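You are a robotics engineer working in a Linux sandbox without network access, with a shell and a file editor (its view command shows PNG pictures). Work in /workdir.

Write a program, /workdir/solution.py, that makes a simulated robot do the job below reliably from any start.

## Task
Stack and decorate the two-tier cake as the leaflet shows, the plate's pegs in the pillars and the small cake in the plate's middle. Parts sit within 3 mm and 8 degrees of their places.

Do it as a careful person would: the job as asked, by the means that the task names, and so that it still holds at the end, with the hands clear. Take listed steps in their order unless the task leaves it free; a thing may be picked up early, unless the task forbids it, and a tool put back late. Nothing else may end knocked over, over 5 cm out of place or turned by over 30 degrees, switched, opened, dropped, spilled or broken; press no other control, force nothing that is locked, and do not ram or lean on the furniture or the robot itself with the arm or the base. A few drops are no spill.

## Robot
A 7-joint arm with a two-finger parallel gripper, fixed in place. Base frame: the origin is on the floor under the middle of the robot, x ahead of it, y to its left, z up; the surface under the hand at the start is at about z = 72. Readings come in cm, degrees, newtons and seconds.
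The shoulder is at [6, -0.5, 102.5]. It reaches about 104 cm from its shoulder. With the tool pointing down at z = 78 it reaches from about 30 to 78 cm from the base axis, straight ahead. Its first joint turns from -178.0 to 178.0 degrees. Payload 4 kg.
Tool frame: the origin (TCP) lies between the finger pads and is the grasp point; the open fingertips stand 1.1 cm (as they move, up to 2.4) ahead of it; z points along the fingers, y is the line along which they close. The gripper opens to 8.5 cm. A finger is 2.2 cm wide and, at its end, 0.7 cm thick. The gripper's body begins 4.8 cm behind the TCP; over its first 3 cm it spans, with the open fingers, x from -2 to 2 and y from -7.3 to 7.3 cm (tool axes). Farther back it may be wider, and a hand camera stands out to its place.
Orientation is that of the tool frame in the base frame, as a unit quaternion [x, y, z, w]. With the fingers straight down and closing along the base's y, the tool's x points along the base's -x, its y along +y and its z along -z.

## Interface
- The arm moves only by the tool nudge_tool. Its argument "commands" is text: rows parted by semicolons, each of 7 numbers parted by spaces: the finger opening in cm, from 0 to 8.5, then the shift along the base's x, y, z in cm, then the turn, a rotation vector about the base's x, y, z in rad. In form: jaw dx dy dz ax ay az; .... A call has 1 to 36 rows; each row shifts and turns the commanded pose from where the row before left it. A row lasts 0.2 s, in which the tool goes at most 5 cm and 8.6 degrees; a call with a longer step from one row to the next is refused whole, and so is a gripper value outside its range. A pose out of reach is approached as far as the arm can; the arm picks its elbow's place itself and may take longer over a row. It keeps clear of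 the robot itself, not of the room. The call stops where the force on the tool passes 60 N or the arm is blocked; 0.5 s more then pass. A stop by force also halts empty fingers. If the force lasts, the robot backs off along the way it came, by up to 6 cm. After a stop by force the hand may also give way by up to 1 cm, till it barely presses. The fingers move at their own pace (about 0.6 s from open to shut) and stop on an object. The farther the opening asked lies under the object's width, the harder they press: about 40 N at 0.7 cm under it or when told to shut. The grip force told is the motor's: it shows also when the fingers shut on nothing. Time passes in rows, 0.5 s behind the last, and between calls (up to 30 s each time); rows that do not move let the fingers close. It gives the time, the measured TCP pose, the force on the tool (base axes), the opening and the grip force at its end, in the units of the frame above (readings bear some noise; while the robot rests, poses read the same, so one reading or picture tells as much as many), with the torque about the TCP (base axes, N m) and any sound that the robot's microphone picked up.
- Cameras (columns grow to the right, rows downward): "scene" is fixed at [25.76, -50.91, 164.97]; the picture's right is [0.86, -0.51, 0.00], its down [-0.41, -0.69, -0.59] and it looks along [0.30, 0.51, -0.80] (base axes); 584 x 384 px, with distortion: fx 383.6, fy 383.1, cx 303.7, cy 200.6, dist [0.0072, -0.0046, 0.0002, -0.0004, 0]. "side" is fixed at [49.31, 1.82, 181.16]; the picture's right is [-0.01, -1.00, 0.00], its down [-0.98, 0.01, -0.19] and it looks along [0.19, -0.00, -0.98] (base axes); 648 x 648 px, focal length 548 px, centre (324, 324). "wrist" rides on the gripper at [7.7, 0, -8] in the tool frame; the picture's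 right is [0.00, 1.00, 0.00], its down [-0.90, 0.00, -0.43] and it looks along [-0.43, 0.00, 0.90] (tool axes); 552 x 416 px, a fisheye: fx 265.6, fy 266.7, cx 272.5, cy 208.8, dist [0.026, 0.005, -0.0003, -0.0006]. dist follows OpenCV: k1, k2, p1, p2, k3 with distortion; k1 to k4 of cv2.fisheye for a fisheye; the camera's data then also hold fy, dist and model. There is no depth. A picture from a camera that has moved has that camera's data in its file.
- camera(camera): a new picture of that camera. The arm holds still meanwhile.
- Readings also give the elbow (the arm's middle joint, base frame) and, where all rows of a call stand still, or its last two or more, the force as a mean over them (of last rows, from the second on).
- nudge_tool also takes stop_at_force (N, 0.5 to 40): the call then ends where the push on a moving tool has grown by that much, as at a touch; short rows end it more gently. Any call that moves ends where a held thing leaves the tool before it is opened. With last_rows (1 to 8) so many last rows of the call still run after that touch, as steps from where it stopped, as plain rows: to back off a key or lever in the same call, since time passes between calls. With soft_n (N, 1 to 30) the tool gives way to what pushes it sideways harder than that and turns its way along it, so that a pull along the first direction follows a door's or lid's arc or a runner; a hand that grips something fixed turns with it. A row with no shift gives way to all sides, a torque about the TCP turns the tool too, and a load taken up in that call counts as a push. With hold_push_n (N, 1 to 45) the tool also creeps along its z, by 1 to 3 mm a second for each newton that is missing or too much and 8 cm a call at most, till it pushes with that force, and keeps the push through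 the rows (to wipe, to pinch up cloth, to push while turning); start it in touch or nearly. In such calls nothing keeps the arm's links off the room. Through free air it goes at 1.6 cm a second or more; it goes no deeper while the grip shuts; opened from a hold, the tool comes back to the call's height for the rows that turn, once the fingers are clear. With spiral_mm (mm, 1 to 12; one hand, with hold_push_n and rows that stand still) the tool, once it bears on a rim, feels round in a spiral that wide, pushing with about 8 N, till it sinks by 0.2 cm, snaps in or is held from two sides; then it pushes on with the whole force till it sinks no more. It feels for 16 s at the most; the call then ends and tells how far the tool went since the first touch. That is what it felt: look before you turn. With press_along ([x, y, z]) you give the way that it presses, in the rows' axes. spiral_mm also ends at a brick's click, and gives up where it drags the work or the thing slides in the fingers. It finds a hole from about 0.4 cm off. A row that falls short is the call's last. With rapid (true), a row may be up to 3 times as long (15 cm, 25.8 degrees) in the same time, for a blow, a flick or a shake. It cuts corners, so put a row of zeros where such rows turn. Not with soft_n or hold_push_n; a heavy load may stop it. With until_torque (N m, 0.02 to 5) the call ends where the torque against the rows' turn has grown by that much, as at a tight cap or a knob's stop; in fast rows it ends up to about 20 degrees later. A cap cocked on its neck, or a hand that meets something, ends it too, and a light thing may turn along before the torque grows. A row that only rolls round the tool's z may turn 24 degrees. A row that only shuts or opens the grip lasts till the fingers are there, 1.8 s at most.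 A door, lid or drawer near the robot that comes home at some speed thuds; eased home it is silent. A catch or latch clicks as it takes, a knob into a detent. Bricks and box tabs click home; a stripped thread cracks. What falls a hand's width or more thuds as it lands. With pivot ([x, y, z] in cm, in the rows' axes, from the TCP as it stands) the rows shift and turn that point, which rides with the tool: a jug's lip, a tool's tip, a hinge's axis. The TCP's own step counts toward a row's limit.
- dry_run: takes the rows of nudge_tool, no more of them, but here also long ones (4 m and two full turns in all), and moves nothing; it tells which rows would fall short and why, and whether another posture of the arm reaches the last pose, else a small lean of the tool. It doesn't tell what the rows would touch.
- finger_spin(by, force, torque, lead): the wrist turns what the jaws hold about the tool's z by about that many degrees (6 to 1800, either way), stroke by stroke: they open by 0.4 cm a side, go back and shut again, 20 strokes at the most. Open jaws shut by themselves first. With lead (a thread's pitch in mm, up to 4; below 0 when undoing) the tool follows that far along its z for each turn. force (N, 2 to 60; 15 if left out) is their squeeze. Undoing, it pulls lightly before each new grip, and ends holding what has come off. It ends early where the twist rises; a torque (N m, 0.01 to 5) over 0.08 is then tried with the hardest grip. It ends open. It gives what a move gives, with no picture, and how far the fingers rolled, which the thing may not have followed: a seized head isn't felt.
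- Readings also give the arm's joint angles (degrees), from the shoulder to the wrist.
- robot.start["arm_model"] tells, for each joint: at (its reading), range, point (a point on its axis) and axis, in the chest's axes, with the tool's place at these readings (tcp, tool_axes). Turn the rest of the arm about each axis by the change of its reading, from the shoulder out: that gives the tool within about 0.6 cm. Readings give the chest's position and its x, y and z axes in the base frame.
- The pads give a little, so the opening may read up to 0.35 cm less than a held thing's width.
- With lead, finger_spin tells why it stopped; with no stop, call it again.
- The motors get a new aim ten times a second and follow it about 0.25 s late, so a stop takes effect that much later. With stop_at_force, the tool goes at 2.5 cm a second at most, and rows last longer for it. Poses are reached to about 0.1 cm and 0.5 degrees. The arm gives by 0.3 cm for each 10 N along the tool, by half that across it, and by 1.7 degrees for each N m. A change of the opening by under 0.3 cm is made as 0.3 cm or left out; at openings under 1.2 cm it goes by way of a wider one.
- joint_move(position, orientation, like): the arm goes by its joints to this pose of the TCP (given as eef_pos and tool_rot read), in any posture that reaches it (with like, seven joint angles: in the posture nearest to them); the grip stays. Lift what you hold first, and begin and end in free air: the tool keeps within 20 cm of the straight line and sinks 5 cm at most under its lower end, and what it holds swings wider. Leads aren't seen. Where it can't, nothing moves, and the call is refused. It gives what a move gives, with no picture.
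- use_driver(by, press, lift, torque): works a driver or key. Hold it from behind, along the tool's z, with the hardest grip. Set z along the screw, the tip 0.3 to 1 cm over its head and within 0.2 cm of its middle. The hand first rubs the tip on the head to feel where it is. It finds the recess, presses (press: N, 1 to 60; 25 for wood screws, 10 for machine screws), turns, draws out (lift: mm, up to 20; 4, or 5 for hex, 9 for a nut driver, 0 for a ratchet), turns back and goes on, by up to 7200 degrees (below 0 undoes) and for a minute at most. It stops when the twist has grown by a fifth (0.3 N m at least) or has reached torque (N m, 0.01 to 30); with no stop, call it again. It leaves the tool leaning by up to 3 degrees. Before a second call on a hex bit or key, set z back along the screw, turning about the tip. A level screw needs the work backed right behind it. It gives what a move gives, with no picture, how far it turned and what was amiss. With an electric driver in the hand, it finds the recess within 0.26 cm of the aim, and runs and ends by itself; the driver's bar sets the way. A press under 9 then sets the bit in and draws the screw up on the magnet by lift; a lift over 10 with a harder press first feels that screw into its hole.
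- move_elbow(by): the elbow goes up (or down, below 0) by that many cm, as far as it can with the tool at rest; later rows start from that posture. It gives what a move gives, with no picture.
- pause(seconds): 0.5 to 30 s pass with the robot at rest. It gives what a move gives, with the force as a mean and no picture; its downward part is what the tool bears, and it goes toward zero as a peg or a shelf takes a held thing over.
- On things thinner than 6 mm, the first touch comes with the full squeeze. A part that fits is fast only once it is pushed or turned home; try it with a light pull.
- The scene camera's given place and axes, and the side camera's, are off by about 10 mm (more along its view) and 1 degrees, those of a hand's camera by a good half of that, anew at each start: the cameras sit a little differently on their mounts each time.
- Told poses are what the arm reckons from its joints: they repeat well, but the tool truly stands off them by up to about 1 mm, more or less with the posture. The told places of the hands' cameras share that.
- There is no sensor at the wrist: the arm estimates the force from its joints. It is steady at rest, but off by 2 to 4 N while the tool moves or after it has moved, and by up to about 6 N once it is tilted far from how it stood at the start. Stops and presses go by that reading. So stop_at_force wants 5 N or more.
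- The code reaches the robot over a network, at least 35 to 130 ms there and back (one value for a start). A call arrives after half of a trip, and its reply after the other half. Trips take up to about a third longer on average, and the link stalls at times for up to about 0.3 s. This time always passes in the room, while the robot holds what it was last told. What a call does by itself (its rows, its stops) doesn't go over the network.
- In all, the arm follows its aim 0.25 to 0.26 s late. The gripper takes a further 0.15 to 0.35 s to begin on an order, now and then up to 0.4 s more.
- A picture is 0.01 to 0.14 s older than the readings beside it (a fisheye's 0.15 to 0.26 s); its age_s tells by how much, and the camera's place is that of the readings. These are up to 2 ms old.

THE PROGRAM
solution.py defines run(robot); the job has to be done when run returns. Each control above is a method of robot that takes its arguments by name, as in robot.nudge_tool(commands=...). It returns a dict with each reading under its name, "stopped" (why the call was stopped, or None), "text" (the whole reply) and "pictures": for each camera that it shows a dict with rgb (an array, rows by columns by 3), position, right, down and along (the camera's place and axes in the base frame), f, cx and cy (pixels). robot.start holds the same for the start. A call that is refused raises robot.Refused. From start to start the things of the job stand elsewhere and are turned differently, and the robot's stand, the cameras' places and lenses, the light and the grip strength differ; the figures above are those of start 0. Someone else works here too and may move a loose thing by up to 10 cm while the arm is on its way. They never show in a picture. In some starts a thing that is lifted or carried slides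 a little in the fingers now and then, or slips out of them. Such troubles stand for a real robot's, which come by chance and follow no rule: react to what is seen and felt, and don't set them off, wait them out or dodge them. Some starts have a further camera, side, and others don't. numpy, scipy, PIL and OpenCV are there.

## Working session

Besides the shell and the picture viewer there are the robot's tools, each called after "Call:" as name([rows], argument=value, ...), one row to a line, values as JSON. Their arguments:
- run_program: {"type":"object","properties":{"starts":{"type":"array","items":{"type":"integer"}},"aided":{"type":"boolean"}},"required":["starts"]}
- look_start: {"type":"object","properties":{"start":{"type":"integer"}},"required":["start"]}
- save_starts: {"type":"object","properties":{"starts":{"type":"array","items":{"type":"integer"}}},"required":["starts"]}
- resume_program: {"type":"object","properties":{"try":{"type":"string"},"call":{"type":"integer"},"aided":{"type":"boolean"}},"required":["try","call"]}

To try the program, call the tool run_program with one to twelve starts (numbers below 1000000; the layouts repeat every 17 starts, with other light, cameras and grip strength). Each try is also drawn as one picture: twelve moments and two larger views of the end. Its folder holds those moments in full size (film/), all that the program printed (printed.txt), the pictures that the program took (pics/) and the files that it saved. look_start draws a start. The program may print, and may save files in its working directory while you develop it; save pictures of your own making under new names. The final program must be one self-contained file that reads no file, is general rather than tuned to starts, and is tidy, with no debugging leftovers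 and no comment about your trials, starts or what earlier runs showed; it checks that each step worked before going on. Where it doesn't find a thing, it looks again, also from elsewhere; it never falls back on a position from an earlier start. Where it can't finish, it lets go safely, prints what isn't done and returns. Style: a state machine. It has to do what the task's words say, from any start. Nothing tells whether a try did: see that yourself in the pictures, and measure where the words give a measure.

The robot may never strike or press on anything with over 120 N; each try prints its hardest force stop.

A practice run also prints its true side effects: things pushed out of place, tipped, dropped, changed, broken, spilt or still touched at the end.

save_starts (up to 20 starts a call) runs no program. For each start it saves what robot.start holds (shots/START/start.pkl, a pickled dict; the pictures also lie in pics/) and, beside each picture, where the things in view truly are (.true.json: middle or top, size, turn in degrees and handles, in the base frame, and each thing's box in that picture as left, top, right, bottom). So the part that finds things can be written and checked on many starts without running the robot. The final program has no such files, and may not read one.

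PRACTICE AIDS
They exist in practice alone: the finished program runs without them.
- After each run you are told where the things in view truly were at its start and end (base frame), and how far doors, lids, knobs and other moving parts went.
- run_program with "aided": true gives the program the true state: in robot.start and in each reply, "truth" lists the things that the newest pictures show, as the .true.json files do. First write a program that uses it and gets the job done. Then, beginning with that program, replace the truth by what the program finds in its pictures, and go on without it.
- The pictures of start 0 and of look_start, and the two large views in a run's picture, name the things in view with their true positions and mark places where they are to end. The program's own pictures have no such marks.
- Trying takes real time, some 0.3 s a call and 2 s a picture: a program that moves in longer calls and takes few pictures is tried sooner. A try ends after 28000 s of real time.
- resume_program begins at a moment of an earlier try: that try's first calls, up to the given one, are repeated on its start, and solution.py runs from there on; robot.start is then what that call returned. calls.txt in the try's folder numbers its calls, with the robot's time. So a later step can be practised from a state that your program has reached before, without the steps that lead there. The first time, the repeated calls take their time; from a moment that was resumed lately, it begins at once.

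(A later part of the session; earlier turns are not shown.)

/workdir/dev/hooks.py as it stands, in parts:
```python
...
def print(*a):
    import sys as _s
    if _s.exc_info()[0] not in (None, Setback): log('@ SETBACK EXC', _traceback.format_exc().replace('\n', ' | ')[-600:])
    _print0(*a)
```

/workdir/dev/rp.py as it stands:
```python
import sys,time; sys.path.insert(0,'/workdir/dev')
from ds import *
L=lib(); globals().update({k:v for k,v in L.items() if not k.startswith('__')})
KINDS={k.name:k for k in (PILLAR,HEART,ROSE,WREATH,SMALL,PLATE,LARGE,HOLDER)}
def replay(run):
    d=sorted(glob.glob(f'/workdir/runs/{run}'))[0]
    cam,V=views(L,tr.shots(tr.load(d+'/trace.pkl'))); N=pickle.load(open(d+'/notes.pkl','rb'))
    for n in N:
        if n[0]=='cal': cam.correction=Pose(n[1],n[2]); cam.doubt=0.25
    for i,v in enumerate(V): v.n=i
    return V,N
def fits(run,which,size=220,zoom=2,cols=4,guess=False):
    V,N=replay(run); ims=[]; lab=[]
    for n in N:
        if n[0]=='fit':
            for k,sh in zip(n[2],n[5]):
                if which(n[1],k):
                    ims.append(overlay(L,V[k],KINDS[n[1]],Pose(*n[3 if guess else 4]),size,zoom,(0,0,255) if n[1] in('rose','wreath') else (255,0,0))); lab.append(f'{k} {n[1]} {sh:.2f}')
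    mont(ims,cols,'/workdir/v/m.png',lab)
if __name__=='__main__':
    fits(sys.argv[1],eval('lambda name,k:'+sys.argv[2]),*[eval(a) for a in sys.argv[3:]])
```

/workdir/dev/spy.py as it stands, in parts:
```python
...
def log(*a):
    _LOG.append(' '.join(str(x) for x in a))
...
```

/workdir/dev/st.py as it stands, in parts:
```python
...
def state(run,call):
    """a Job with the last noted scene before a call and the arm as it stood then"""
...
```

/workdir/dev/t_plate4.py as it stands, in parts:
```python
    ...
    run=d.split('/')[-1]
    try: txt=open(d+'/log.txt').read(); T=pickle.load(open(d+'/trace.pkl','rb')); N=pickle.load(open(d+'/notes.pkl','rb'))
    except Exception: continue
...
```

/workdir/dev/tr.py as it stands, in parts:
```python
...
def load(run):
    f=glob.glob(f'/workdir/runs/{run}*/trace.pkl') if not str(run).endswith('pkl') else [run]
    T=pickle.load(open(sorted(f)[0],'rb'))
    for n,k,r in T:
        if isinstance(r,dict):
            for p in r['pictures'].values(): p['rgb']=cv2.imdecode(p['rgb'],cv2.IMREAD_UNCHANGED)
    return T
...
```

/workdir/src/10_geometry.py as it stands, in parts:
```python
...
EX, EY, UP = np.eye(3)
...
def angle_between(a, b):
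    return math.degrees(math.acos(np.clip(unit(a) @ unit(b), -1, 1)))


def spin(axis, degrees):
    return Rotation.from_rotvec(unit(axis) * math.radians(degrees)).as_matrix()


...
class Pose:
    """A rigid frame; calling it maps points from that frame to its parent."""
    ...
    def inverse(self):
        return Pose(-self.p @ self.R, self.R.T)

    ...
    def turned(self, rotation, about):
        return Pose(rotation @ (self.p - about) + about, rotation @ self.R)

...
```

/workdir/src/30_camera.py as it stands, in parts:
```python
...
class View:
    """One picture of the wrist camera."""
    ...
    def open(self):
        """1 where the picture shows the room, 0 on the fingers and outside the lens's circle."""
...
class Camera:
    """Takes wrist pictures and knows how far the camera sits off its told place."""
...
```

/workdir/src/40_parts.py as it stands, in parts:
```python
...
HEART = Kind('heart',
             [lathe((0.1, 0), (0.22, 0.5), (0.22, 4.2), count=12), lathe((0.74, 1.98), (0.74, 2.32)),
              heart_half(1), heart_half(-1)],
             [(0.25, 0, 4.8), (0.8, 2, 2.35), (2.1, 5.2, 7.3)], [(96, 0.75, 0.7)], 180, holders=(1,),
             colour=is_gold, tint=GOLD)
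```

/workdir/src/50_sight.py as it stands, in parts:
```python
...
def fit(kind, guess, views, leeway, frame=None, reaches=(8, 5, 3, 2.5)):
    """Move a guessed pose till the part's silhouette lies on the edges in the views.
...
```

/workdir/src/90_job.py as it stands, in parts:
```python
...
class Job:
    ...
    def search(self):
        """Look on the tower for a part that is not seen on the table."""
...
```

```bash
cd /workdir && cat > dev/mk_h2.py <<'E'
import sys,re; sys.path.insert(0,'/workdir/dev')
from rp import *
D=[]
for d in sorted(glob.glob('/workdir/runs/04[024]_*')):
    run=d.split('/')[-1]; V,N=replay(run); seq=None; pic=None; state=None
    F={n[2][0]:n for n in N if n[0]=='fit' and n[1]=='heart' and len(n[2])==1}
    for l in open(d+'/log.txt'):
        m=re.match(r'@ == (\w+) (\w+)',l)
        if m: state=m[1],m[2]
        m=re.search(r'camera (\d+)',l)
        if m: pic=int(m[1])
        if l.startswith('@   hold heart') and state[0]=='measure':
            v=V[pic]; h=v.tool.inverse()*Pose(*F[pic][4]); seq=dict(run=run,hold=(h.p,h.R),views=[pic],end=''); D.append(seq)
        elif m and state==('put','heart') and seq and V[pic].tool(Pose(*seq['hold']).p)[2]>88 and angle_between((V[pic].tool*Pose(*seq['hold'])).z,UP)<2: seq['views'].append(pic)
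        if 'SETBACK' in l and state==('put','heart'): seq['end']=l[10:].strip()
    for s in D:
        if s['run']==run and isinstance(s['views'][0],int):
            c=V[0].camera.correction; s['corr']=(c.p,c.R)
            s['views']=[dict(n=i,rgb=V[i].rgb,told=(V[i].told.p,V[i].told.R),tool=(V[i].tool.p,V[i].tool.R),gap=V[i].gap,focal=V[i].focal,centre=V[i].centre,distortion=V[i].distortion) for i in s['views']]
pickle.dump(D,open('/workdir/dev/hearts2.pkl','wb')); print(len(D))
E
python3 dev/mk_h2.py
cat > dev/t_h2.py <<'E'
import sys; sys.path.insert(0,'/workdir/dev')
from rp import *
def seqs():
    for s in pickle.load(open('/workdir/dev/hearts2.pkl','rb')):
        cam=Camera(None); cam.correction=Pose(*s['corr']); cam.doubt=0.25; V=[]
        for d in s['views']:
            v=View.__new__(View); v.__dict__.update(d); v.told=Pose(*d['told']); v.tool=Pose(*d['tool']); v.camera=cam; v._open=None; v._shadings={}; V.append(v)
        yield s['run'],Pose(*s['hold']),V,s['end']
if __name__=='__main__':
    for run,hold,V,end in seqs():
        out=[]; h=hold
        for v in V[1:]:
            best=None
            for a in (0,3,-3,6,-6):
                g=v.tool*h*Pose().turned(spin(EY,a),6.25*UP)
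                p,sh=fit(HEART,g,[v],np.array([.15,.1,.15,3,3,1]),g.R,(5,3,2.5))
                if best is None or sh[0]>best[1]+0.02: best=p,sh[0]
            h=v.tool.inverse()*best[0]; d=(hold.inverse()*h).p
            out.append('%.2f (%d,%d,%d)'%(best[1],*np.round(100*d)))
        print(run[-2:],'roll %.0f'%np.degrees(np.arcsin(hold.z[1])),'tilt %.0f'%np.degrees(np.arcsin(hold.z[2])),'pinch',hold(6.29*UP)[[0,2]].round(1),' '.join(out),end[10:22])
E
python3 dev/t_h2.py
```

```text
39
12 roll -0 tilt 5 pinch [-0.1  2. ]  
12 roll -0 tilt 6 pinch [-0.1  2. ] 0.83 (-7,-2,3) 0.89 (-5,-6,1) 0.87 (-5,-14,2) 0.84 (-2,-12,-6) 
39 roll -1 tilt -15 pinch [0.8 2. ] 0.94 (-1,-15,-7) 0.88 (-2,-28,-10) 0.92 (-2,-24,-18) 0.87 (-14,-24,-23) 
41 roll -0 tilt -6 pinch [0.6 1.9] 0.84 (-14,-28,-8) 0.81 (-14,-35,-19) 0.84 (-19,-30,-20) 0.85 (-16,-18,-30) 
t9 roll 0 tilt 5 pinch [0.1 1.7] 0.91 (0,-1,0) 0.92 (-1,0,-6) 0.82 (-2,-6,-5) 0.80 (-1,-7,-13) 
51 roll 0 tilt 6 pinch [-0.  2.] 0.74 (109,-26,13) has slid in 
51 roll 11 tilt 4 pinch [-0.  2.] 0.81 (-3,-9,-2) 0.93 (-3,-5,-8) 0.72 (-6,-15,-6) 0.85 (1,-13,-16) 
52 roll 1 tilt 6 pinch [4.  2.2]  
52 roll -0 tilt 6 pinch [-0.   1.9] 0.86 (10,-2,4) 0.88 (10,-9,2) 0.76 (6,-14,4) 0.80 (8,-7,-4) 
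53 roll -0 tilt -5 pinch [0.5 2. ] 0.87 (-29,-29,1) 0.91 (-32,-28,-6) 0.94 (-32,-26,-5) misses its h
53 roll -3 tilt -7 pinch [0.5 2.1] 0.94 (2,-6,0) 0.95 (0,-5,-3) 0.95 (-5,-9,-6) 0.89 (-2,-2,-11) 
54 roll 0 tilt 5 pinch [0.1 1.9]  
54 roll -0 tilt 6 pinch [0. 2.] 0.83 (-3,0,-1) 0.92 (-4,-6,-2) 0.90 (-4,-8,-5) 0.86 (-6,-11,-11) 
55 roll 1 tilt 7 pinch [4.1 2.2]  
55 roll -1 tilt 6 pinch [0.1 1.9] 0.86 (-5,-2,-6) 0.93 (-5,-4,-5) 0.84 (-4,-10,-6) 0.79 (-7,-4,-11) 
56 roll -1 tilt -15 pinch [0.8 2.1] 0.91 (-1,-18,-1) 0.90 (1,-30,-6) 0.95 (0,-35,-12) 0.86 (-6,-21,-19) 
57 roll -0 tilt 7 pinch [-0.1  2.1]  
57 roll -0 tilt 6 pinch [-0.  2.] 0.83 (3,2,4) 0.97 (7,-5,-1) 0.87 (2,-13,-3) 0.87 (7,-10,-9) 
58 roll -0 tilt 19 pinch [-0.9  2.2]  
58 roll -1 tilt 6 pinch [-0.1  2. ] 0.80 (-1,-6,-4) 0.84 (2,-2,-5) 0.80 (6,-6,-5) misses its h
58 roll -0 tilt 7 pinch [-0.3  2.2] 0.85 (1,2,8) 0.94 (-1,7,7) 0.81 (-4,-6,11) 0.80 (0,-10,11) 
60 roll -0 tilt 5 pinch [0.  1.8] 0.89 (-6,1,12) 0.94 (-5,-6,3) 0.92 (-5,-8,-1) 0.83 (-5,-8,-1) 
61 roll -5 tilt -7 pinch [0.4 2.1] 0.87 (-10,-16,-1) 0.96 (-9,-25,-1) 0.85 (-8,-26,-4) 0.90 (-10,-30,-13) 0.83 (-13,-21,-21) 
62 roll 1 tilt 7 pinch [4.  2.4]  
62 roll -0 tilt 5 pinch [-0.   1.9] 0.94 (-3,-6,-7) 0.94 (-5,-12,-11) 0.90 (-1,-15,-5) 0.82 (-3,-14,-16) 
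63 roll 1 tilt 6 pinch [0.1 1.8]  
63 roll -0 tilt 6 pinch [0.  1.9] 0.87 (-68,-10,-4) 0.83 (-71,-12,-3) 0.95 (-73,-15,-7) misses its h
63 roll -7 tilt 4 pinch [-0.1  1.9] 0.87 (-3,-2,5) 0.83 (-3,-1,5) 0.87 (1,-5,9) 0.89 (-5,-8,-3) 
64 roll 0 tilt 17 pinch [-1.  2.] 0.60 (-6,-3,8) 0.79 (-6,-46,5) 0.86 (-6,-64,-1) misses its h
64 roll -0 tilt 13 pinch [-1.   2.1] 0.06 (32,-2,-8) has slid in 
64 roll 0 tilt 4 pinch [4.1 2. ]  cake is not 
64 roll 1 tilt 5 pinch [4.1 2.1]  
64 roll 1 tilt 6 pinch [-0.   1.9] 0.80 (3,-20,2) 0.80 (2,-23,-2) 0.79 (5,-21,-5) 0.79 (-2,-13,-10) 
65 roll -0 tilt -30 pinch [0.5 1.3] 0.77 (7,-1,-6) 0.81 (10,0,-10) 0.87 (7,-3,-12) 0.78 (6,0,-11) 0.87 (1,-3,-18) 
66 roll -0 tilt -5 pinch [0.5 2. ] 0.77 (-7,-21,-7) 0.92 (-7,-29,-8) 0.94 (-7,-28,-8) 0.90 (-12,-12,-13) 
67 roll 1 tilt 6 pinch [4.  2.2]  
67 roll 0 tilt 5 pinch [0.  1.9] 0.92 (8,-8,9) 0.97 (6,-6,5) 0.95 (3,-10,6) 0.87 (7,-11,2) 
76 roll -0 tilt -5 pinch [0.4 2. ] 0.72 (-109,-33,0) has slid in 
76 roll -11 tilt -6 pinch [0.3 2.3] 0.83 (1,-18,-11) 0.87 (-2,-14,-16) 0.92 (1,-21,-16) 0.89 (-7,-6,-21) 
```

```bash
cd /workdir && wc -l src/*.py && cat src/10_geometry.py src/20_arm.py
```

```text
   143 src/10_geometry.py
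   348 src/20_arm.py
   103 src/30_camera.py
   125 src/40_parts.py
   136 src/50_sight.py
   188 src/55_search.py
    78 src/58_calibration.py
   345 src/60_scene.py
    59 src/65_handler.py
   270 src/70_pincher.py
   189 src/74_plate.py
   224 src/78_fork.py
   154 src/90_job.py
  2362 total
"""Stack and decorate the two-tier cake with one arm and its wrist camera.

The job is a state machine (class Job). Lengths are in cm, in the robot's base frame
unless a frame is named. A part's own frame has its origin in the middle of its foot
and its z along its upright axis.
"""
import itertools
import math
from dataclasses import dataclass, replace

import cv2
import numpy as np
from scipy.optimize import least_squares
from scipy.spatial.transform import Rotation


class Setback(Exception):
    """A step did not work out; the state machine looks again and retries it."""


# ---------------------------------------------------------------------- geometry

EX, EY, UP = np.eye(3)


def norm(v):
    return np.linalg.norm(v, axis=-1)


def unit(v):
    v = np.asarray(v, float)
    return v / np.maximum(norm(v), 1e-12)[..., None]


def level(v):
    """The horizontal part of a vector."""
    return np.asarray(v, float) * [1, 1, 0]


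def heading(azimuth, dip=0.0):
    """The direction at an azimuth, dipping below the horizontal (degrees)."""
    a, d = math.radians(azimuth), math.radians(dip)
    return np.array([math.cos(a) * math.cos(d), math.sin(a) * math.cos(d), -math.sin(d)])


def azimuth_of(v):
    return math.degrees(math.atan2(v[1], v[0]))


def wrap(angle, period=360.0):
    return (angle + period / 2) % period - period / 2


def angle_between(a, b):
    return math.degrees(math.acos(np.clip(unit(a) @ unit(b), -1, 1)))


def spin(axis, degrees):
    return Rotation.from_rotvec(unit(axis) * math.radians(degrees)).as_matrix()


def axes(z, x):
    """The rotation with this z axis whose x axis comes nearest to x."""
    z = unit(z)
    x = unit(x - z * np.dot(x, z))
    return np.column_stack([x, np.cross(z, x), z])


def circle(radius, z=0.0, count=48):
    a = np.arange(count) * 2 * np.pi / count
    return np.column_stack([radius * np.cos(a), radius * np.sin(a), np.full(count, float(z))])


def cheapest(costs, count):
    """The indices of the lowest finite costs, in order."""
    return [int(index) for index in np.argsort(costs)[:count] if np.isfinite(costs[index])]


class Pose:
    """A rigid frame; calling it maps points from that frame to its parent."""

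    def __init__(self, p=(0, 0, 0), R=np.eye(3)):
        self.p, self.R = np.array(p, float), np.array(R, float)
        self.x, self.y, self.z = self.R.T

    def __call__(self, points):
        return np.asarray(points, float) @ self.R.T + self.p

    def __mul__(self, other):
        return Pose(self(other.p), self.R @ other.R)

    def inverse(self):
        return Pose(-self.p @ self.R, self.R.T)

    def moved(self, shift):
        return Pose(self.p + shift, self.R)

    def turned(self, rotation, about):
        return Pose(rotation @ (self.p - about) + about, rotation @ self.R)

    def turn_to(self, other):
        """The rotation vector that takes this frame's axes to the other's."""
        return Rotation.from_matrix(other.R @ self.R.T).as_rotvec()

    def towards(self, other, share):
        turn = Rotation.from_rotvec(share * self.turn_to(other)).as_matrix()
        return Pose(self.p + share * (other.p - self.p), turn @ self.R)


def upright(p, yaw=0.0):
    return Pose(p, spin(UP, yaw))


def yawed(yaw):
    return Pose(R=spin(UP, yaw))


# A solid is a function that gives the distance of points from its surface.

def box(pose, low, high):
    middle, half = np.add(high, low) / 2, np.subtract(high, low) / 2
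    local = pose.inverse()

    def distance(points):
        d = np.abs(local(points) - middle) - half
        return norm(np.maximum(d, 0)) + np.minimum(d.max(-1), 0)
    return distance


def cylinder(pose, radius, low, high):
    local = pose.inverse()

    def distance(points):
        q = local(points)
        side = np.hypot(q[..., 0], q[..., 1]) - radius
        end = np.abs(q[..., 2] - (low + high) / 2) - (high - low) / 2
        return np.hypot(np.maximum(side, 0), np.maximum(end, 0)) + np.minimum(np.maximum(side, end), 0)
    return distance


def clearance(solids, centres, radii):
    """The least distance between the solids and each set of balls."""
    return np.min([(solid(centres) - radii).min(-1) for solid in solids], axis=0)


# ---------------------------------------------------------------------- the arm

JAW_OPEN = 8.5
PAD_HALF_WIDTH = 1.1
PAD_THICKNESS = 0.75
CAMERA_SEAT = np.array([7.7, 0.0, -8.0])


def fingertip(gap):
    """How far the fingertips stand ahead of the TCP at an opening."""
    return math.sqrt(5.75 ** 2 - (gap / 2 - 0.57) ** 2) - 3.3


def finger_balls(gap):
    """Balls (x, y, z, radius; tool frame) that fill both fingers."""
    tip, y = fingertip(gap), gap / 2
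    balls = [(x, y + out, tip, 0.0) for x in (-1.1, 1.1) for out in (0, PAD_THICKNESS)]
    balls += [(x, y + 0.38, tip - back, 0.38) for x in (-0.75, 0, 0.75) for back in (0.38, 1.1, 1.9, 2.7, 3.4)]
    elbow = 5.2 + 0.15 * gap
    for x in (-0.7, 0.7):
        balls += [(x, y + 1.0, tip - 3.0, 0.6), (x, y + 1.6, tip - 4.2, 0.8), (x, y + 2.4, tip - 5.1, 0.7),
                  (x, (y + 2.4 + elbow) / 2, (tip - 11.9) / 2, 0.8), (x, elbow, -6.8, 0.8), (x, 4.6, -8.4, 0.9),
                  (1.8 * x, y + 0.9, tip - 4.6, 0.6), (1.8 * x, y / 2 + 1.1, (tip - 10.6) / 2, 0.6)]
    balls = np.array(balls)
    return np.vstack([balls, balls * [1, -1, 1, 1]])


def hand_balls(gap):
    """Balls that fill the fingers, the palm, the camera and the wrist."""
    palm = [(0, y, -6.8, 2.0) for y in (-2, 0, 2)] + [(0, 0, z, 4.0) for z in (-11.5, -14)]
    flange = [(*point, 1.0) for point in circle(3.4, -9.7, 12)]
    camera = [(7.7, y, -9, 2.2) for y in (-1, 1)] + [(5, 0, -11, 2.0)]
    wrist = [(0, 0, z, 4.8) for z in np.arange(-18, -32, -3.25)]
    return np.vstack([finger_balls(gap), palm, flange, camera, wrist])


def hand_clearance(solids, poses, balls):
    """For each tool pose, the clearance of balls that ride with the tool."""
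    p, R = np.array([pose.p for pose in poses]), np.array([pose.R for pose in poses])
    return clearance(solids, balls[:, :3] @ R.transpose(0, 2, 1) + p[:, None], balls[:, 3])


def level_way(start, goal, rise=0.0, long_way=False, count=11):
    """Poses up from one pose, across and down to another, on which a level x axis stays level."""
    turn = wrap(azimuth_of(goal.x) - azimuth_of(start.x))
    turn -= long_way * math.copysign(360, turn)
    first, last = (pose.moved((max(start.p[2], goal.p[2]) + rise - pose.p[2]) * UP) for pose in (start, goal))
    unturned = last.turned(spin(UP, -turn), last.p)
    across = [first.towards(unturned, share) for share in np.linspace(0, 1, count)]
    across = [pose.turned(spin(UP, share * turn), pose.p) for pose, share in zip(across, np.linspace(0, 1, count))]
    return [start, start.towards(first, 0.5), *across, last.towards(goal, 0.5), goal]


class Kinematics:
    """Forward and inverse kinematics of the shoulder-elbow-wrist arm (radians)."""

    def __init__(self, start):
        model, chest = start['arm_model'], np.array(start['chest position'], float)
        self.zero, self.limits = np.radians(model['at']), np.radians(model['range'])
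        self.points, self.axes = np.array(model['point']) + chest, unit(model['axis'])
        self.tool = Pose(np.array(model['tcp']) + chest, Rotation.from_quat(start['tool_rot']).as_matrix())
        self.shoulder = np.append(self.points[0, :2], self.points[1, 2])
        self.lengths = norm(np.diff([*self.points[1::2], self.tool.p], axis=0))

    def forward(self, q):
        """Tool positions and rotations, joint points and joint axes for rows of joint angles."""
        R, t = np.tile(np.eye(3), (len(q), 1, 1)), np.zeros((len(q), 3))
        points, joint_axes = [], []
        for point, axis, angle in zip(self.points, self.axes, (q - self.zero).T):
            points.append(R @ point + t)
            joint_axes.append(R @ axis)
            R = R @ Rotation.from_rotvec(angle[:, None] * axis).as_matrix()
            t = points[-1] - R @ point
        return R @ self.tool.p + t, R @ self.tool.R, np.stack(points, 1), np.stack(joint_axes, 1)

    def pose(self, q):
        p, R = self.forward(q[None])[:2]
        return Pose(p[0], R[0])

    def postures(self, poses):
        """Rough joint angles [pose, variant] for some elbow swivels and both wrist flips, and their strain."""
        p, R = np.array([pose.p for pose in poses]), np.array([pose.R for pose in poses])
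        upper, fore, hand = self.lengths
        reach = p - hand * R[:, :, 2] - self.shoulder
        span, along = norm(reach), unit(reach)
        rise = unit(UP - along * along[:, 2:])
        lead = (span ** 2 + upper ** 2 - fore ** 2) / (2 * span)
        bulge = np.sqrt(np.maximum(upper ** 2 - lead ** 2, 0))
        angles, strains = [], []
        for swivel in np.radians([0, -20, 20, -40, 40]):
            elbow = along * lead[:, None] + bulge[:, None] * (math.cos(swivel) * rise
                                                              + math.sin(swivel) * np.cross(along, rise))
            q1 = np.arctan2(elbow[:, 1], elbow[:, 0])
            q2 = np.arccos(np.clip(elbow[:, 2] / upper, -1, 1))
            link = Rotation.from_euler('ZY', np.column_stack([q1, q2]))
            forearm = link.inv().apply(unit(reach - elbow))
            q3, q4 = np.arctan2(forearm[:, 1], forearm[:, 0]), np.arccos(np.clip(forearm[:, 2], -1, 1))
            link = link * Rotation.from_euler('ZY', np.column_stack([q3, q4]))
            W = link.inv().as_matrix() @ (R * [-1, -1, 1])
            for flip in (1, -1):
                q5 = np.arctan2(flip * W[:, 1, 2], flip * W[:, 0, 2])
                q6 = flip * np.arccos(np.clip(W[:, 2, 2], -1, 1))
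                q7 = np.arctan2(flip * W[:, 2, 1], -flip * W[:, 2, 0])
                q = np.column_stack([q1, q2, -q3, q4, -q5, q6, -q7])
                room = np.degrees(np.minimum(q - self.limits[:, 0], self.limits[:, 1] - q))
                room[:, 2] = 100 - np.degrees(np.abs(q3))       # beyond that the elbow is behind the shoulder
                room[:, 5] = np.minimum(room[:, 5], np.degrees(np.abs(q6)) - 8)
                strain = (np.maximum(1 - room / [30, 30, 30, 20, 50, 15, 40], 0) ** 2).sum(1)
                strain += 1.5 * swivel ** 2 + 0.1 * q5 ** 2 + 0.02 * q7 ** 2
                angles.append(q)
                strains.append(np.where((room.min(1) > 2) & (span < upper + fore - 0.2), strain, np.inf))
        return np.stack(angles, 1), np.stack(strains, 1)

    def exact(self, q, pose):
        """The joint angles next to q that put the tool at the pose."""
        for _ in range(8):
            p, R, points, joint_axes = (value[0] for value in self.forward(q[None]))
            error = np.append(pose.p - p, 30 * Pose(p, R).turn_to(pose))
            jacobian = np.vstack([np.cross(joint_axes, p - points).T, 30 * joint_axes.T])
            q = q + jacobian.T @ np.linalg.solve(jacobian @ jacobian.T + 3 * np.eye(6), error)
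        return q

    def body(self, q, balls):
        """Centres and radii of the balls on the tool and along the forearm, for rows of joint angles."""
        p, R, points, _ = self.forward(q)
        share = np.linspace(0, 1, 7)[:, None]
        forearm = points[:, 3, None] * (1 - share) + points[:, 5, None] * share
        centres = np.concatenate([balls[:, :3] @ R.transpose(0, 2, 1) + p[:, None], forearm], 1)
        return centres, np.append(balls[:, 3], np.full(len(share), 5.5))


class Arm:
    """Moves the tool and keeps the latest readings."""

    def __init__(self, robot):
        self.robot = robot
        self.kinematics = Kinematics(robot.start)
        self.jaw = JAW_OPEN
        self.load = np.zeros((0, 4))
        self._read(robot.start)
        self.aim = self.pose
        self.way_out = None     # the pose in free air from which the work at hand began

    def _read(self, reply):
        self.pose = Pose(reply['eef_pos'], Rotation.from_quat(reply['tool_rot']).as_matrix())
        self.q = np.radians(reply['joint angles'])
        self.gap, self.squeeze = reply['finger_gap'], reply['gripper_force']
        self.force = np.array(reply['contact_force'], float)
        self.stopped = reply['stopped']

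    def balls(self):
        return np.vstack([hand_balls(self.gap), self.load])

    def rows(self, rows, **options):
        """Run rows of (opening, shift, turn) in one call."""
        text = '; '.join(' '.join(f'{value:.4f}' for value in (jaw, *shift, *turn)) for jaw, shift, turn in rows)
        self._read(self.robot.nudge_tool(commands=text, **options))
        for self.jaw, shift, turn in rows:
            self.aim = Pose(self.aim.p + shift, Rotation.from_rotvec(turn).as_matrix() @ self.aim.R)
        if self.stopped or not self.is_at(self.aim, 0.6, 3):
            self.aim = self.pose

    def is_at(self, pose, within, degrees):
        return norm(pose.p - self.pose.p) < within and np.degrees(norm(self.pose.turn_to(pose))) < degrees

    def set_jaw(self, opening):
        self.rows([(min(max(opening, 0.0), JAW_OPEN), np.zeros(3), np.zeros(3))])

    def pinch(self, width, press):
        """Shut the fingers on a rigid part, press cm under its width; True if they have met it."""
        for deeper in (0, 0.3):
            self.set_jaw(width - press - deeper)
            self.rest()
            if self.squeeze > 4:
                break
        return self.squeeze > 4 and width - 0.6 < self.gap < width + 0.7

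    def grips(self):
        return self.squeeze > 4 and self.gap > 0.25

    def rest(self):
        """Stand still until the arm has settled."""
        self._read(self.robot.pause(seconds=0.5))

    def _stride(self, goal, speed, **options):
        shift, turn = goal.p - self.aim.p, self.aim.turn_to(goal)
        count = max(1, math.ceil(max(norm(shift) / (0.2 * speed), np.degrees(norm(turn)) / min(8, 0.8 * speed))))
        self.rows([(self.jaw, shift / count, turn / count)] * min(count, 36), **options)
        return count <= 36

    def line(self, goal, speed=20.0):
        """Move straight to a pose at a speed in cm/s."""
        for _ in range(6):
            if self.is_at(goal, 0.02, 0.1):
                return
            if self._stride(goal, speed) and self.is_at(goal, 0.3 if self.stopped else 0.6, 3):
                return
            if self.stopped and 'held thing' not in self.stopped:
                break
        raise Setback(f'the tool did not get to its goal ({self.stopped or "out of reach"})')

    def withdraw(self):
        """Go back to free air from the work at hand."""
        way_out, self.way_out = self.way_out, None
        if way_out:
            self.line(way_out, 4)

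    def feel(self, goal, speed, force):
        """Move slowly to a pose; True if something was touched on the way."""
        for _ in range(6):
            if self._stride(goal, speed, stop_at_force=force) or self.stopped:
                break
        return bool(self.stopped)

    def creep(self, goals, point, speed, force):
        """Feel through some poses, steering a point (tool frame) by its readings; gives how far short it ends."""
        for goal in goals:
            if self.feel(self.aim.moved(goal(point) - self.pose(point)), speed, force):
                break
        return norm(goals[-1](point) - self.pose(point))

    def lower(self, goal, point, heights, speed=0.35, force=6.0):
        """Creep down through some heights over a pose."""
        return self.creep([goal.moved(height * UP) for height in heights], point, speed, force)

    def strain(self, tracks, solids, onward=False):
        """For each track (poses to pass on straight moves) the strain of the easiest posture, and how it begins.

        With onward, the tracks begin where the arm stands, in the posture that it has.
        """
        q, strain = self.kinematics.postures([pose for track in tracks for pose in track])
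        able = np.isfinite(strain)
        if able.any():
            clear = clearance(solids, *self.kinematics.body(q[able], np.zeros((0, 4))))
            strain[able] += np.where(clear > 0.5, np.maximum(1 - clear / 5, 0), np.inf)
        q = q.reshape(len(tracks), -1, *q.shape[1:])
        strain = strain.reshape(q.shape[:3]).max(1)
        strain[np.abs(np.diff(q, axis=1)).max((1, 3), initial=0) > 1.2] = np.inf
        change = norm(q[:, 0] - self.q)
        strain += np.where(change < 2.2, 0, np.inf) if onward else 0.03 * change
        best, index = strain.argmin(1), np.arange(len(tracks))
        return strain[index, best], q[index, 0, best]

    def rate(self, tracks, solids, balls, least, ample, onward=False):
        """The cost of each track: its strain, plus more the less room the balls on the tool have."""
        poses = [pose for track in tracks for pose in track]
        clear = hand_clearance(solids, poses, balls).reshape(len(tracks), -1).min(1)
        costs = np.where(clear > least, 2 * np.maximum((ample - clear) / (ample - least), 0) ** 2, np.inf)
        free = np.flatnonzero(np.isfinite(costs))
        if len(free):
            costs[free] += self.strain([tracks[index] for index in free], solids, onward)[0]
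        return costs

    def travel_to_best(self, tracks, costs, solids):
        """Go to the beginning of the cheapest track that can be got to; gives its index."""
        for _ in range(2):
            for index in cheapest(costs, 6):
                goal, way = tracks[index][0], self._way(tracks[index], solids)
                if way:
                    self.way_out = None
                    poses = [self.kinematics.pose(q) for q in way[1:-1]] + [goal]
                    if all(self._swing(*step) for step in zip(way, way[1:], poses)):
                        self.line(goal)
                        self.way_out = goal
                        return index
            self._climb(solids)
        raise Setback('there is no clear way to a pose')

    def _climb(self, solids):
        """Make the straight move that gains the most room without coming nearer to anything."""
        shifts = [up * UP - back * self.pose.z - pull * unit(level(self.pose.p))
                  for up, back, pull in itertools.product((0, 5, 10), (0, 6), (0, 6))]
        tracks = [[self.pose.moved(share * shift) for share in (0, 0.15, 0.3, 0.6, 1)] for shift in shifts]
        room = np.array([hand_clearance(solids, track, self.balls()) for track in tracks])
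        costs = np.where(room.min(1) > min(room[0, 0] - 0.1, 2), -np.minimum(room[:, -1], 10), np.inf)
        for index in cheapest(costs + self.strain(tracks, solids, True)[0], 1):
            self.way_out = None
            self.line(tracks[index][-1], 8)

    def glide_to_best(self, tracks, costs, solids, speed=10.0):
        """Like travel_to_best, but on straight moves that keep the tool's x axis level; None if there is no way."""
        for index in cheapest(costs, 12):
            rises = np.repeat((0, 5, 11, 18), 2)
            ways = [level_way(self.pose, tracks[index][0], rise, number % 2) for number, rise in enumerate(rises)]
            effort = self.rate(ways, solids, self.balls(), 1.2, 2.5, True) + rises / 10 + np.tile((0, 1), 4)
            effort += self.strain([way + tracks[index] for way in ways], solids, True)[0]
            for best in cheapest(effort, 1):
                self.way_out = None
                for pose in ways[best][1:]:
                    self.line(pose, speed)
                self.way_out = tracks[index][0]
                return index
        return None

    def travel(self, track, solids):
        self.travel_to_best([track], [0.0], solids)

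    def _way(self, track, solids):
        """The postures to pass, by the joints, on the lowest clear way to a track; None if there is none."""
        goal = track[0]
        strain, rough = self.strain([track], solids)
        if not np.isfinite(strain[0]):
            return None
        last = self.kinematics.exact(rough[0], goal)
        if self._is_clear([self.q, last], solids):
            return [self.q, last]
        for rise, pull in sorted(itertools.product((4, 8, 13, 19, 26), (0, 8, 16)), key=sum):
            height = max(self.pose.p[2], goal.p[2]) + rise
            over = [self.kinematics.exact(q, pose.moved(UP * (height - pose.p[2]) - pull * unit(level(pose.p))))
                    for q, pose in ((self.q, self.pose), (last, goal))]
            if self._is_clear([self.q, *over, last], solids):
                return [self.q, *over, last]
        return None

    def _is_clear(self, way, solids):
        q = np.vstack([np.linspace(a, b, 2 + int(np.abs(b - a).max() / 0.04)) for a, b in zip(way, way[1:])])
        limits = self.kinematics.limits
        if (np.array(way[1:]) < limits[:, 0]).any() or (np.array(way[1:]) > limits[:, 1]).any():
            return False
        centres, radii = self.kinematics.body(q, self.balls())
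        clear = clearance(solids, centres, radii)
        wanted = np.minimum(2.5, np.minimum(*(clear[end] - 0.3 + 0.3 * norm(centres - centres[end]).max(1)
                                              for end in (0, -1))))
        return bool((clear >= wanted).all())

    def _swing(self, start, end, pose, depth=0):
        """Go by the joints to the next posture, in halves where the robot would take a detour; False if it refuses."""
        track = self.kinematics.forward(np.linspace(start, end, 9))[0]
        direct = (norm(track - np.linspace(track[0], track[-1], 9)).max() < 14
                  and track[:, 2].min() > min(track[0, 2], track[-1, 2]) - 3)
        if direct and self._joint_move(pose, end):
            return True
        middle = (start + end) / 2
        return (depth < 3 and self._swing(start, middle, self.kinematics.pose(middle), depth + 1)
                and self._swing(middle, end, pose, depth + 1))

    def _joint_move(self, pose, like):
        try:
            self._read(self.robot.joint_move(position=pose.p.tolist(), like=np.degrees(like).tolist(),
                                             orientation=Rotation.from_matrix(pose.R).as_quat().tolist()))
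        except self.robot.Refused:
            return False
        self.aim = self.pose
        if not self.is_at(pose, 2.0, 6):
            raise Setback(f'the arm stopped on its way ({self.stopped})')
        return True
```

```bash
cd /workdir && cat src/30_camera.py src/40_parts.py
```

```text
# ---------------------------------------------------------------------- the camera

BOARD_COLOUR = np.array([92, 140, 98], np.float32)


class View:
    """One picture of the wrist camera."""

    def __init__(self, picture, tool, gap, camera):
        self.rgb = camera.balanced(cv2.GaussianBlur(picture['rgb'].astype(np.float32), (0, 0), 0.5))
        self.told = Pose(picture['position'], np.column_stack([picture[k] for k in ('right', 'down', 'along')]))
        self.focal = np.array([picture['f'], picture['fy']])
        self.centre = np.array([picture['cx'], picture['cy']])
        self.distortion = np.array(picture['dist'], float)
        self.tool, self.gap, self.camera = tool, gap, camera
        self._open, self._shadings = None, {}

    @property
    def pose(self):
        return self.told * self.camera.correction

    def project(self, points):
        pose = self.pose
        q = (np.asarray(points, float) - pose.p) @ pose.R
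        radius = np.hypot(q[..., 0], q[..., 1]) + 1e-9
        angle = np.minimum(np.arctan2(radius, q[..., 2]), 1.8)
        angle = angle * (1 + angle ** 2 * np.polyval(self.distortion[::-1], angle ** 2))
        return q[..., :2] * (angle / radius)[..., None] * self.focal + self.centre

    @property
    def open(self):
        """1 where the picture shows the room, 0 on the fingers and outside the lens's circle."""
        if self._open is None or self._open[0] is not self.camera.correction:
            rows, columns = np.indices(self.rgb.shape[:2])
            mask = (np.hypot(columns - self.centre[0], rows - self.centre[1]) < 1.08 * self.focal[0]).astype(np.float32)
            balls = finger_balls(self.gap)
            centres = self.tool(balls[:, :3])
            radii = self.focal[0] * (balls[:, 3] + self.camera.doubt) / norm(centres - self.pose.p)
            for pixel, radius in zip(self.project(centres), radii):
                cv2.circle(mask, tuple(int(value) for value in pixel), int(radius), 0, -1)
            self._open = self.camera.correction, mask
        return self._open[1]

    def shading(self, colour):
        """How well each pixel matches a colour, from 0 to 1."""
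        if colour not in self._shadings:
            self._shadings[colour] = colour(*cv2.split(self.rgb)).astype(np.float32)
        return self._shadings[colour]

    def sample(self, image, points):
        return sample(image, self.project(points))

    def shows(self, points):
        return self.sample(self.open, points) > 0.99


def sample(image, pixels):
    """The image's values at any array of pixel positions."""
    flat = np.asarray(pixels, np.float32).reshape(-1, 2)
    padded = np.resize(flat, (len(flat) // 1024 + 1, 1024, 2))
    values = cv2.remap(image, padded, None, cv2.INTER_LINEAR).reshape(-1, *image.shape[2:])
    return values[:len(flat)].reshape(np.shape(pixels)[:-1] + image.shape[2:])


def grid(pose, half_x, half_y, step):
    """Points of a pose's xy plane, in rows and columns."""
    x, y = (step * np.arange(-round(half / step), round(half / step) + 1) for half in (half_x, half_y))
    return pose.p + x[:, None, None] * pose.x + y[None, :, None] * pose.y


class Camera:
    """Takes wrist pictures and knows how far the camera sits off its told place."""

    def __init__(self, arm):
        self.arm = arm
        self.correction = Pose()
        self.doubt = 0.8
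        self.gain = np.ones(3, np.float32)

    def balanced(self, rgb):
        """The picture scaled so that the green board has its standard colour."""
        board = rgb[(rgb[..., 1] > 1.15 * rgb[..., 0]) & (rgb[..., 1] > 1.1 * rgb[..., 2]) & (rgb[..., 1] > 70)]
        if len(board) > 8000:
            self.gain = BOARD_COLOUR / np.median(board, axis=0)
        return rgb * self.gain

    def look(self):
        self.arm.rest()
        picture = self.arm.robot.camera(camera='wrist')['pictures']['wrist']
        return View(picture, self.arm.pose, self.arm.gap, self)


def viewpoint(target, distance, azimuth, lean, sight=10.0):
    """The tool pose that shows a target from a distance, the camera on the tool's side at that azimuth.

    The tool leans by so many degrees towards the camera's side; the target lies sight degrees
    off the tool's z, seen from the camera.
    """
    R = axes(heading(azimuth, 90 - lean), heading(azimuth, -lean))
    seen = CAMERA_SEAT + distance * np.array([-math.sin(math.radians(sight)), 0, math.cos(math.radians(sight))])
    return Pose(target - R @ seen, R)


# ---------------------------------------------------------------------- the parts

TABLE_TOP = 72.0
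BOARD_TOP = 73.0
BOARD_HALF = np.array([17.0, 36.0])
HOLDER_PLACES = np.array([(-0.65, -15, 0), (10.35, -14.5, 0), (10.87, 13.5, 0),
                          (9.37, 19.5, 0), (10.87, 25.5, 0), (9.37, 31.5, 0)])
LARGE_HEIGHT = 7.72
HOLES = np.array([(0, 0, 0), (1, 1, 0), (-1, 1, 0), (-1, -1, 0), (1, -1, 0)]) * 3.4
SPIGOT = 2.0
PEG = 1.0

# Weights of red, green and blue that make a colour's edges stand out against the board; the strongest row counts.
WHITE = ((0.5, -0.68, 0.5),)
RED = ((1, -1, 0),)
GOLD = ((0.56, -0.2, -0.25), (0.2, 0.78, -1.3))     # the second row is for gold that mirrors the board


def ramp(value, low, high):
    return np.clip((value - low) / (high - low), 0, 1)


def is_green(r, g, b):
    return ramp((g - np.maximum(r, b)) / (g + 20), 0.06, 0.16)


def is_pale(r, g, b):
    return (1 - is_green(r, g, b)) * ramp(np.minimum(np.minimum(r, g), b), 90, 130)


def is_red(r, g, b):
    return ramp((r - g) / (r + g + 30), 0.22, 0.34) * ramp(b - g, -25, -10)


def is_pink(r, g, b):
    return ramp((r - g) / (r + g + 30), 0.02, 0.12) * ramp(b - g, -15, 0)


def is_gold(r, g, b):
    glare = 0.8 * ramp(np.minimum(r, g), 150, 180) * (1 - is_green(r, g, b))
    return np.maximum(ramp((np.minimum(r, g) - b) / (r + 30), 0.1, 0.25), glare)


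def lathe(*profile, count=24):
    """The corners of a round convex piece with these (radius, z) steps."""
    return np.vstack([circle(radius, z, count) for radius, z in profile])


def heart_half(side):
    rim = np.vstack([circle(1.03, count=24)[:, :2] + (1.05, 6.29), [(0, 3.85)]])
    return np.array([(side * x, y, z) for x, z in rim for y in (-0.32, 0.32)])


@dataclass(eq=False)
class Kind:
    """What is known beforehand about a sort of part."""
    name: str
    pieces: list                 # convex pieces that make its silhouette
    drums: list                  # (radius, low, high) of the cylinders that bound it
    rests: tuple = ()            # (tilt, height of its middle, height of its widest level) on a flat top
    period: float = 0.0          # degrees after which its upright look repeats; 0 if it is round
    holders: tuple = ()          # the holders that it may stand in
    colour: object = is_pale
    tint: tuple = WHITE

    @property
    def height(self):
        return max(high for _, _, high in self.drums)

    @property
    def size(self):
        return max(self.height, 2 * max(radius for radius, _, _ in self.drums))

    def middle(self, pose):
        return pose([0, 0, self.height / 2])

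    def resting(self, middle, yaw, tilt):
        R = spin(UP, yaw) @ spin(EX, tilt)
        return Pose(middle - R[:, 2] * self.height / 2, R)

    def solids(self, pose):
        if self is HEART:
            return [cylinder(pose, *drum) for drum in self.drums[:2]] + [box(pose, (-2.1, -0.3, 4.6), (2.1, 0.3, 7.3))]
        return [cylinder(pose, *drum) for drum in self.drums]

    def balls(self, pose):
        """Balls that roughly fill the part."""
        balls = []
        for radius, low, high in self.drums:
            size = min(radius, (high - low) / 2)
            for z in np.linspace(low + size, high - size, math.ceil((high - low) / size / 2 + 0.2)):
                balls += [(*point, size) for point in pose(circle(radius - size, z, 1 if radius - size < 0.2 else 16))]
        return np.array(balls)


HOLDER = Kind('holder', [lathe((1.15, 0), (1.15, 2.25))], [(1.15, 0, 2.25)])
LARGE = Kind('large cake',
             [lathe((10.5, 0), (10.5, 0.6), count=72), lathe((8.5, 0.6), (8.5, 7.2), (8.0, 7.72), count=72)],
             [(10.5, 0, 0.7), (9.0, 0, 2.2), (8.55, 0, LARGE_HEIGHT)], [(0, LARGE_HEIGHT / 2, 7.4)])
SMALL = Kind('small cake',
             [lathe((5.26, 0), (5.26, 0.42), count=48), lathe((4.77, 0), (4.77, 4.89), (4.44, 5.31), count=48)],
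             [(5.3, 0, 0.9), (4.8, 0, 5.3)], [(0, 2.65, 5.0)])
PLATE = Kind('separator plate',
             [lathe((6.7, 1.0), (6.79, 1.25), (6.79, 1.51), count=72)]
             + [lathe((0.17, 0), (0.4, 0.45), (0.4, 1.0), count=12) + place for place in HOLES[1:]],
             [(6.8, 1.0, 1.5)], [(0, 0.75, 1.5)])
DISC = replace(PLATE, pieces=PLATE.pieces[:1])
PILLAR = Kind('pillar',
              [lathe((0.3, 0), (0.5, 0.35), (0.5, 2)), lathe((1.15, 2), (1.15, 2.5), (0.88, 2.8)),
               lathe((0.86, 2), (0.86, 8)), lathe((1.15, 6.86), (1.15, 8))],
              [(0.5, 0, 2), (1.15, 2, 2.6), (0.9, 2, 8), (1.15, 6.8, 8)], [(90.5, 1.15, 1.15)], holders=(2, 3, 4, 5))
ROSE = Kind('rose',
            [np.vstack([circle(2.09, 3.83, 5), lathe((1.27, 2.3), (1.6, 3.0), (1.43, 4.23), (0.97, 4.71))]),
             lathe((0.1, 0), (0.26, 0.5), (0.26, 1.9), count=12)],
            [(0.3, 0, 2), (1.85, 2, 4.1), (1.3, 4, 4.7)], [(0, 2.35, 3.7), (60, 1.3, 1.9)], 72,
            colour=is_red, tint=RED)
WREATH = Kind('wreath', [lathe((0.54, 0.8), (0.59, 1.03), count=12) + place for place in circle(2.21, count=10)],
              [(2.8, 0, 1.2)], [(0, 0.6, 1.0)], 36, colour=is_pink, tint=RED)
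HEART = Kind('heart',
             [lathe((0.1, 0), (0.22, 0.5), (0.22, 4.2), count=12), lathe((0.74, 1.98), (0.74, 2.32)),
              heart_half(1), heart_half(-1)],
             [(0.25, 0, 4.8), (0.8, 2, 2.35), (2.1, 5.2, 7.3)], [(96, 0.75, 0.7)], 180, holders=(1,),
             colour=is_gold, tint=GOLD)
```

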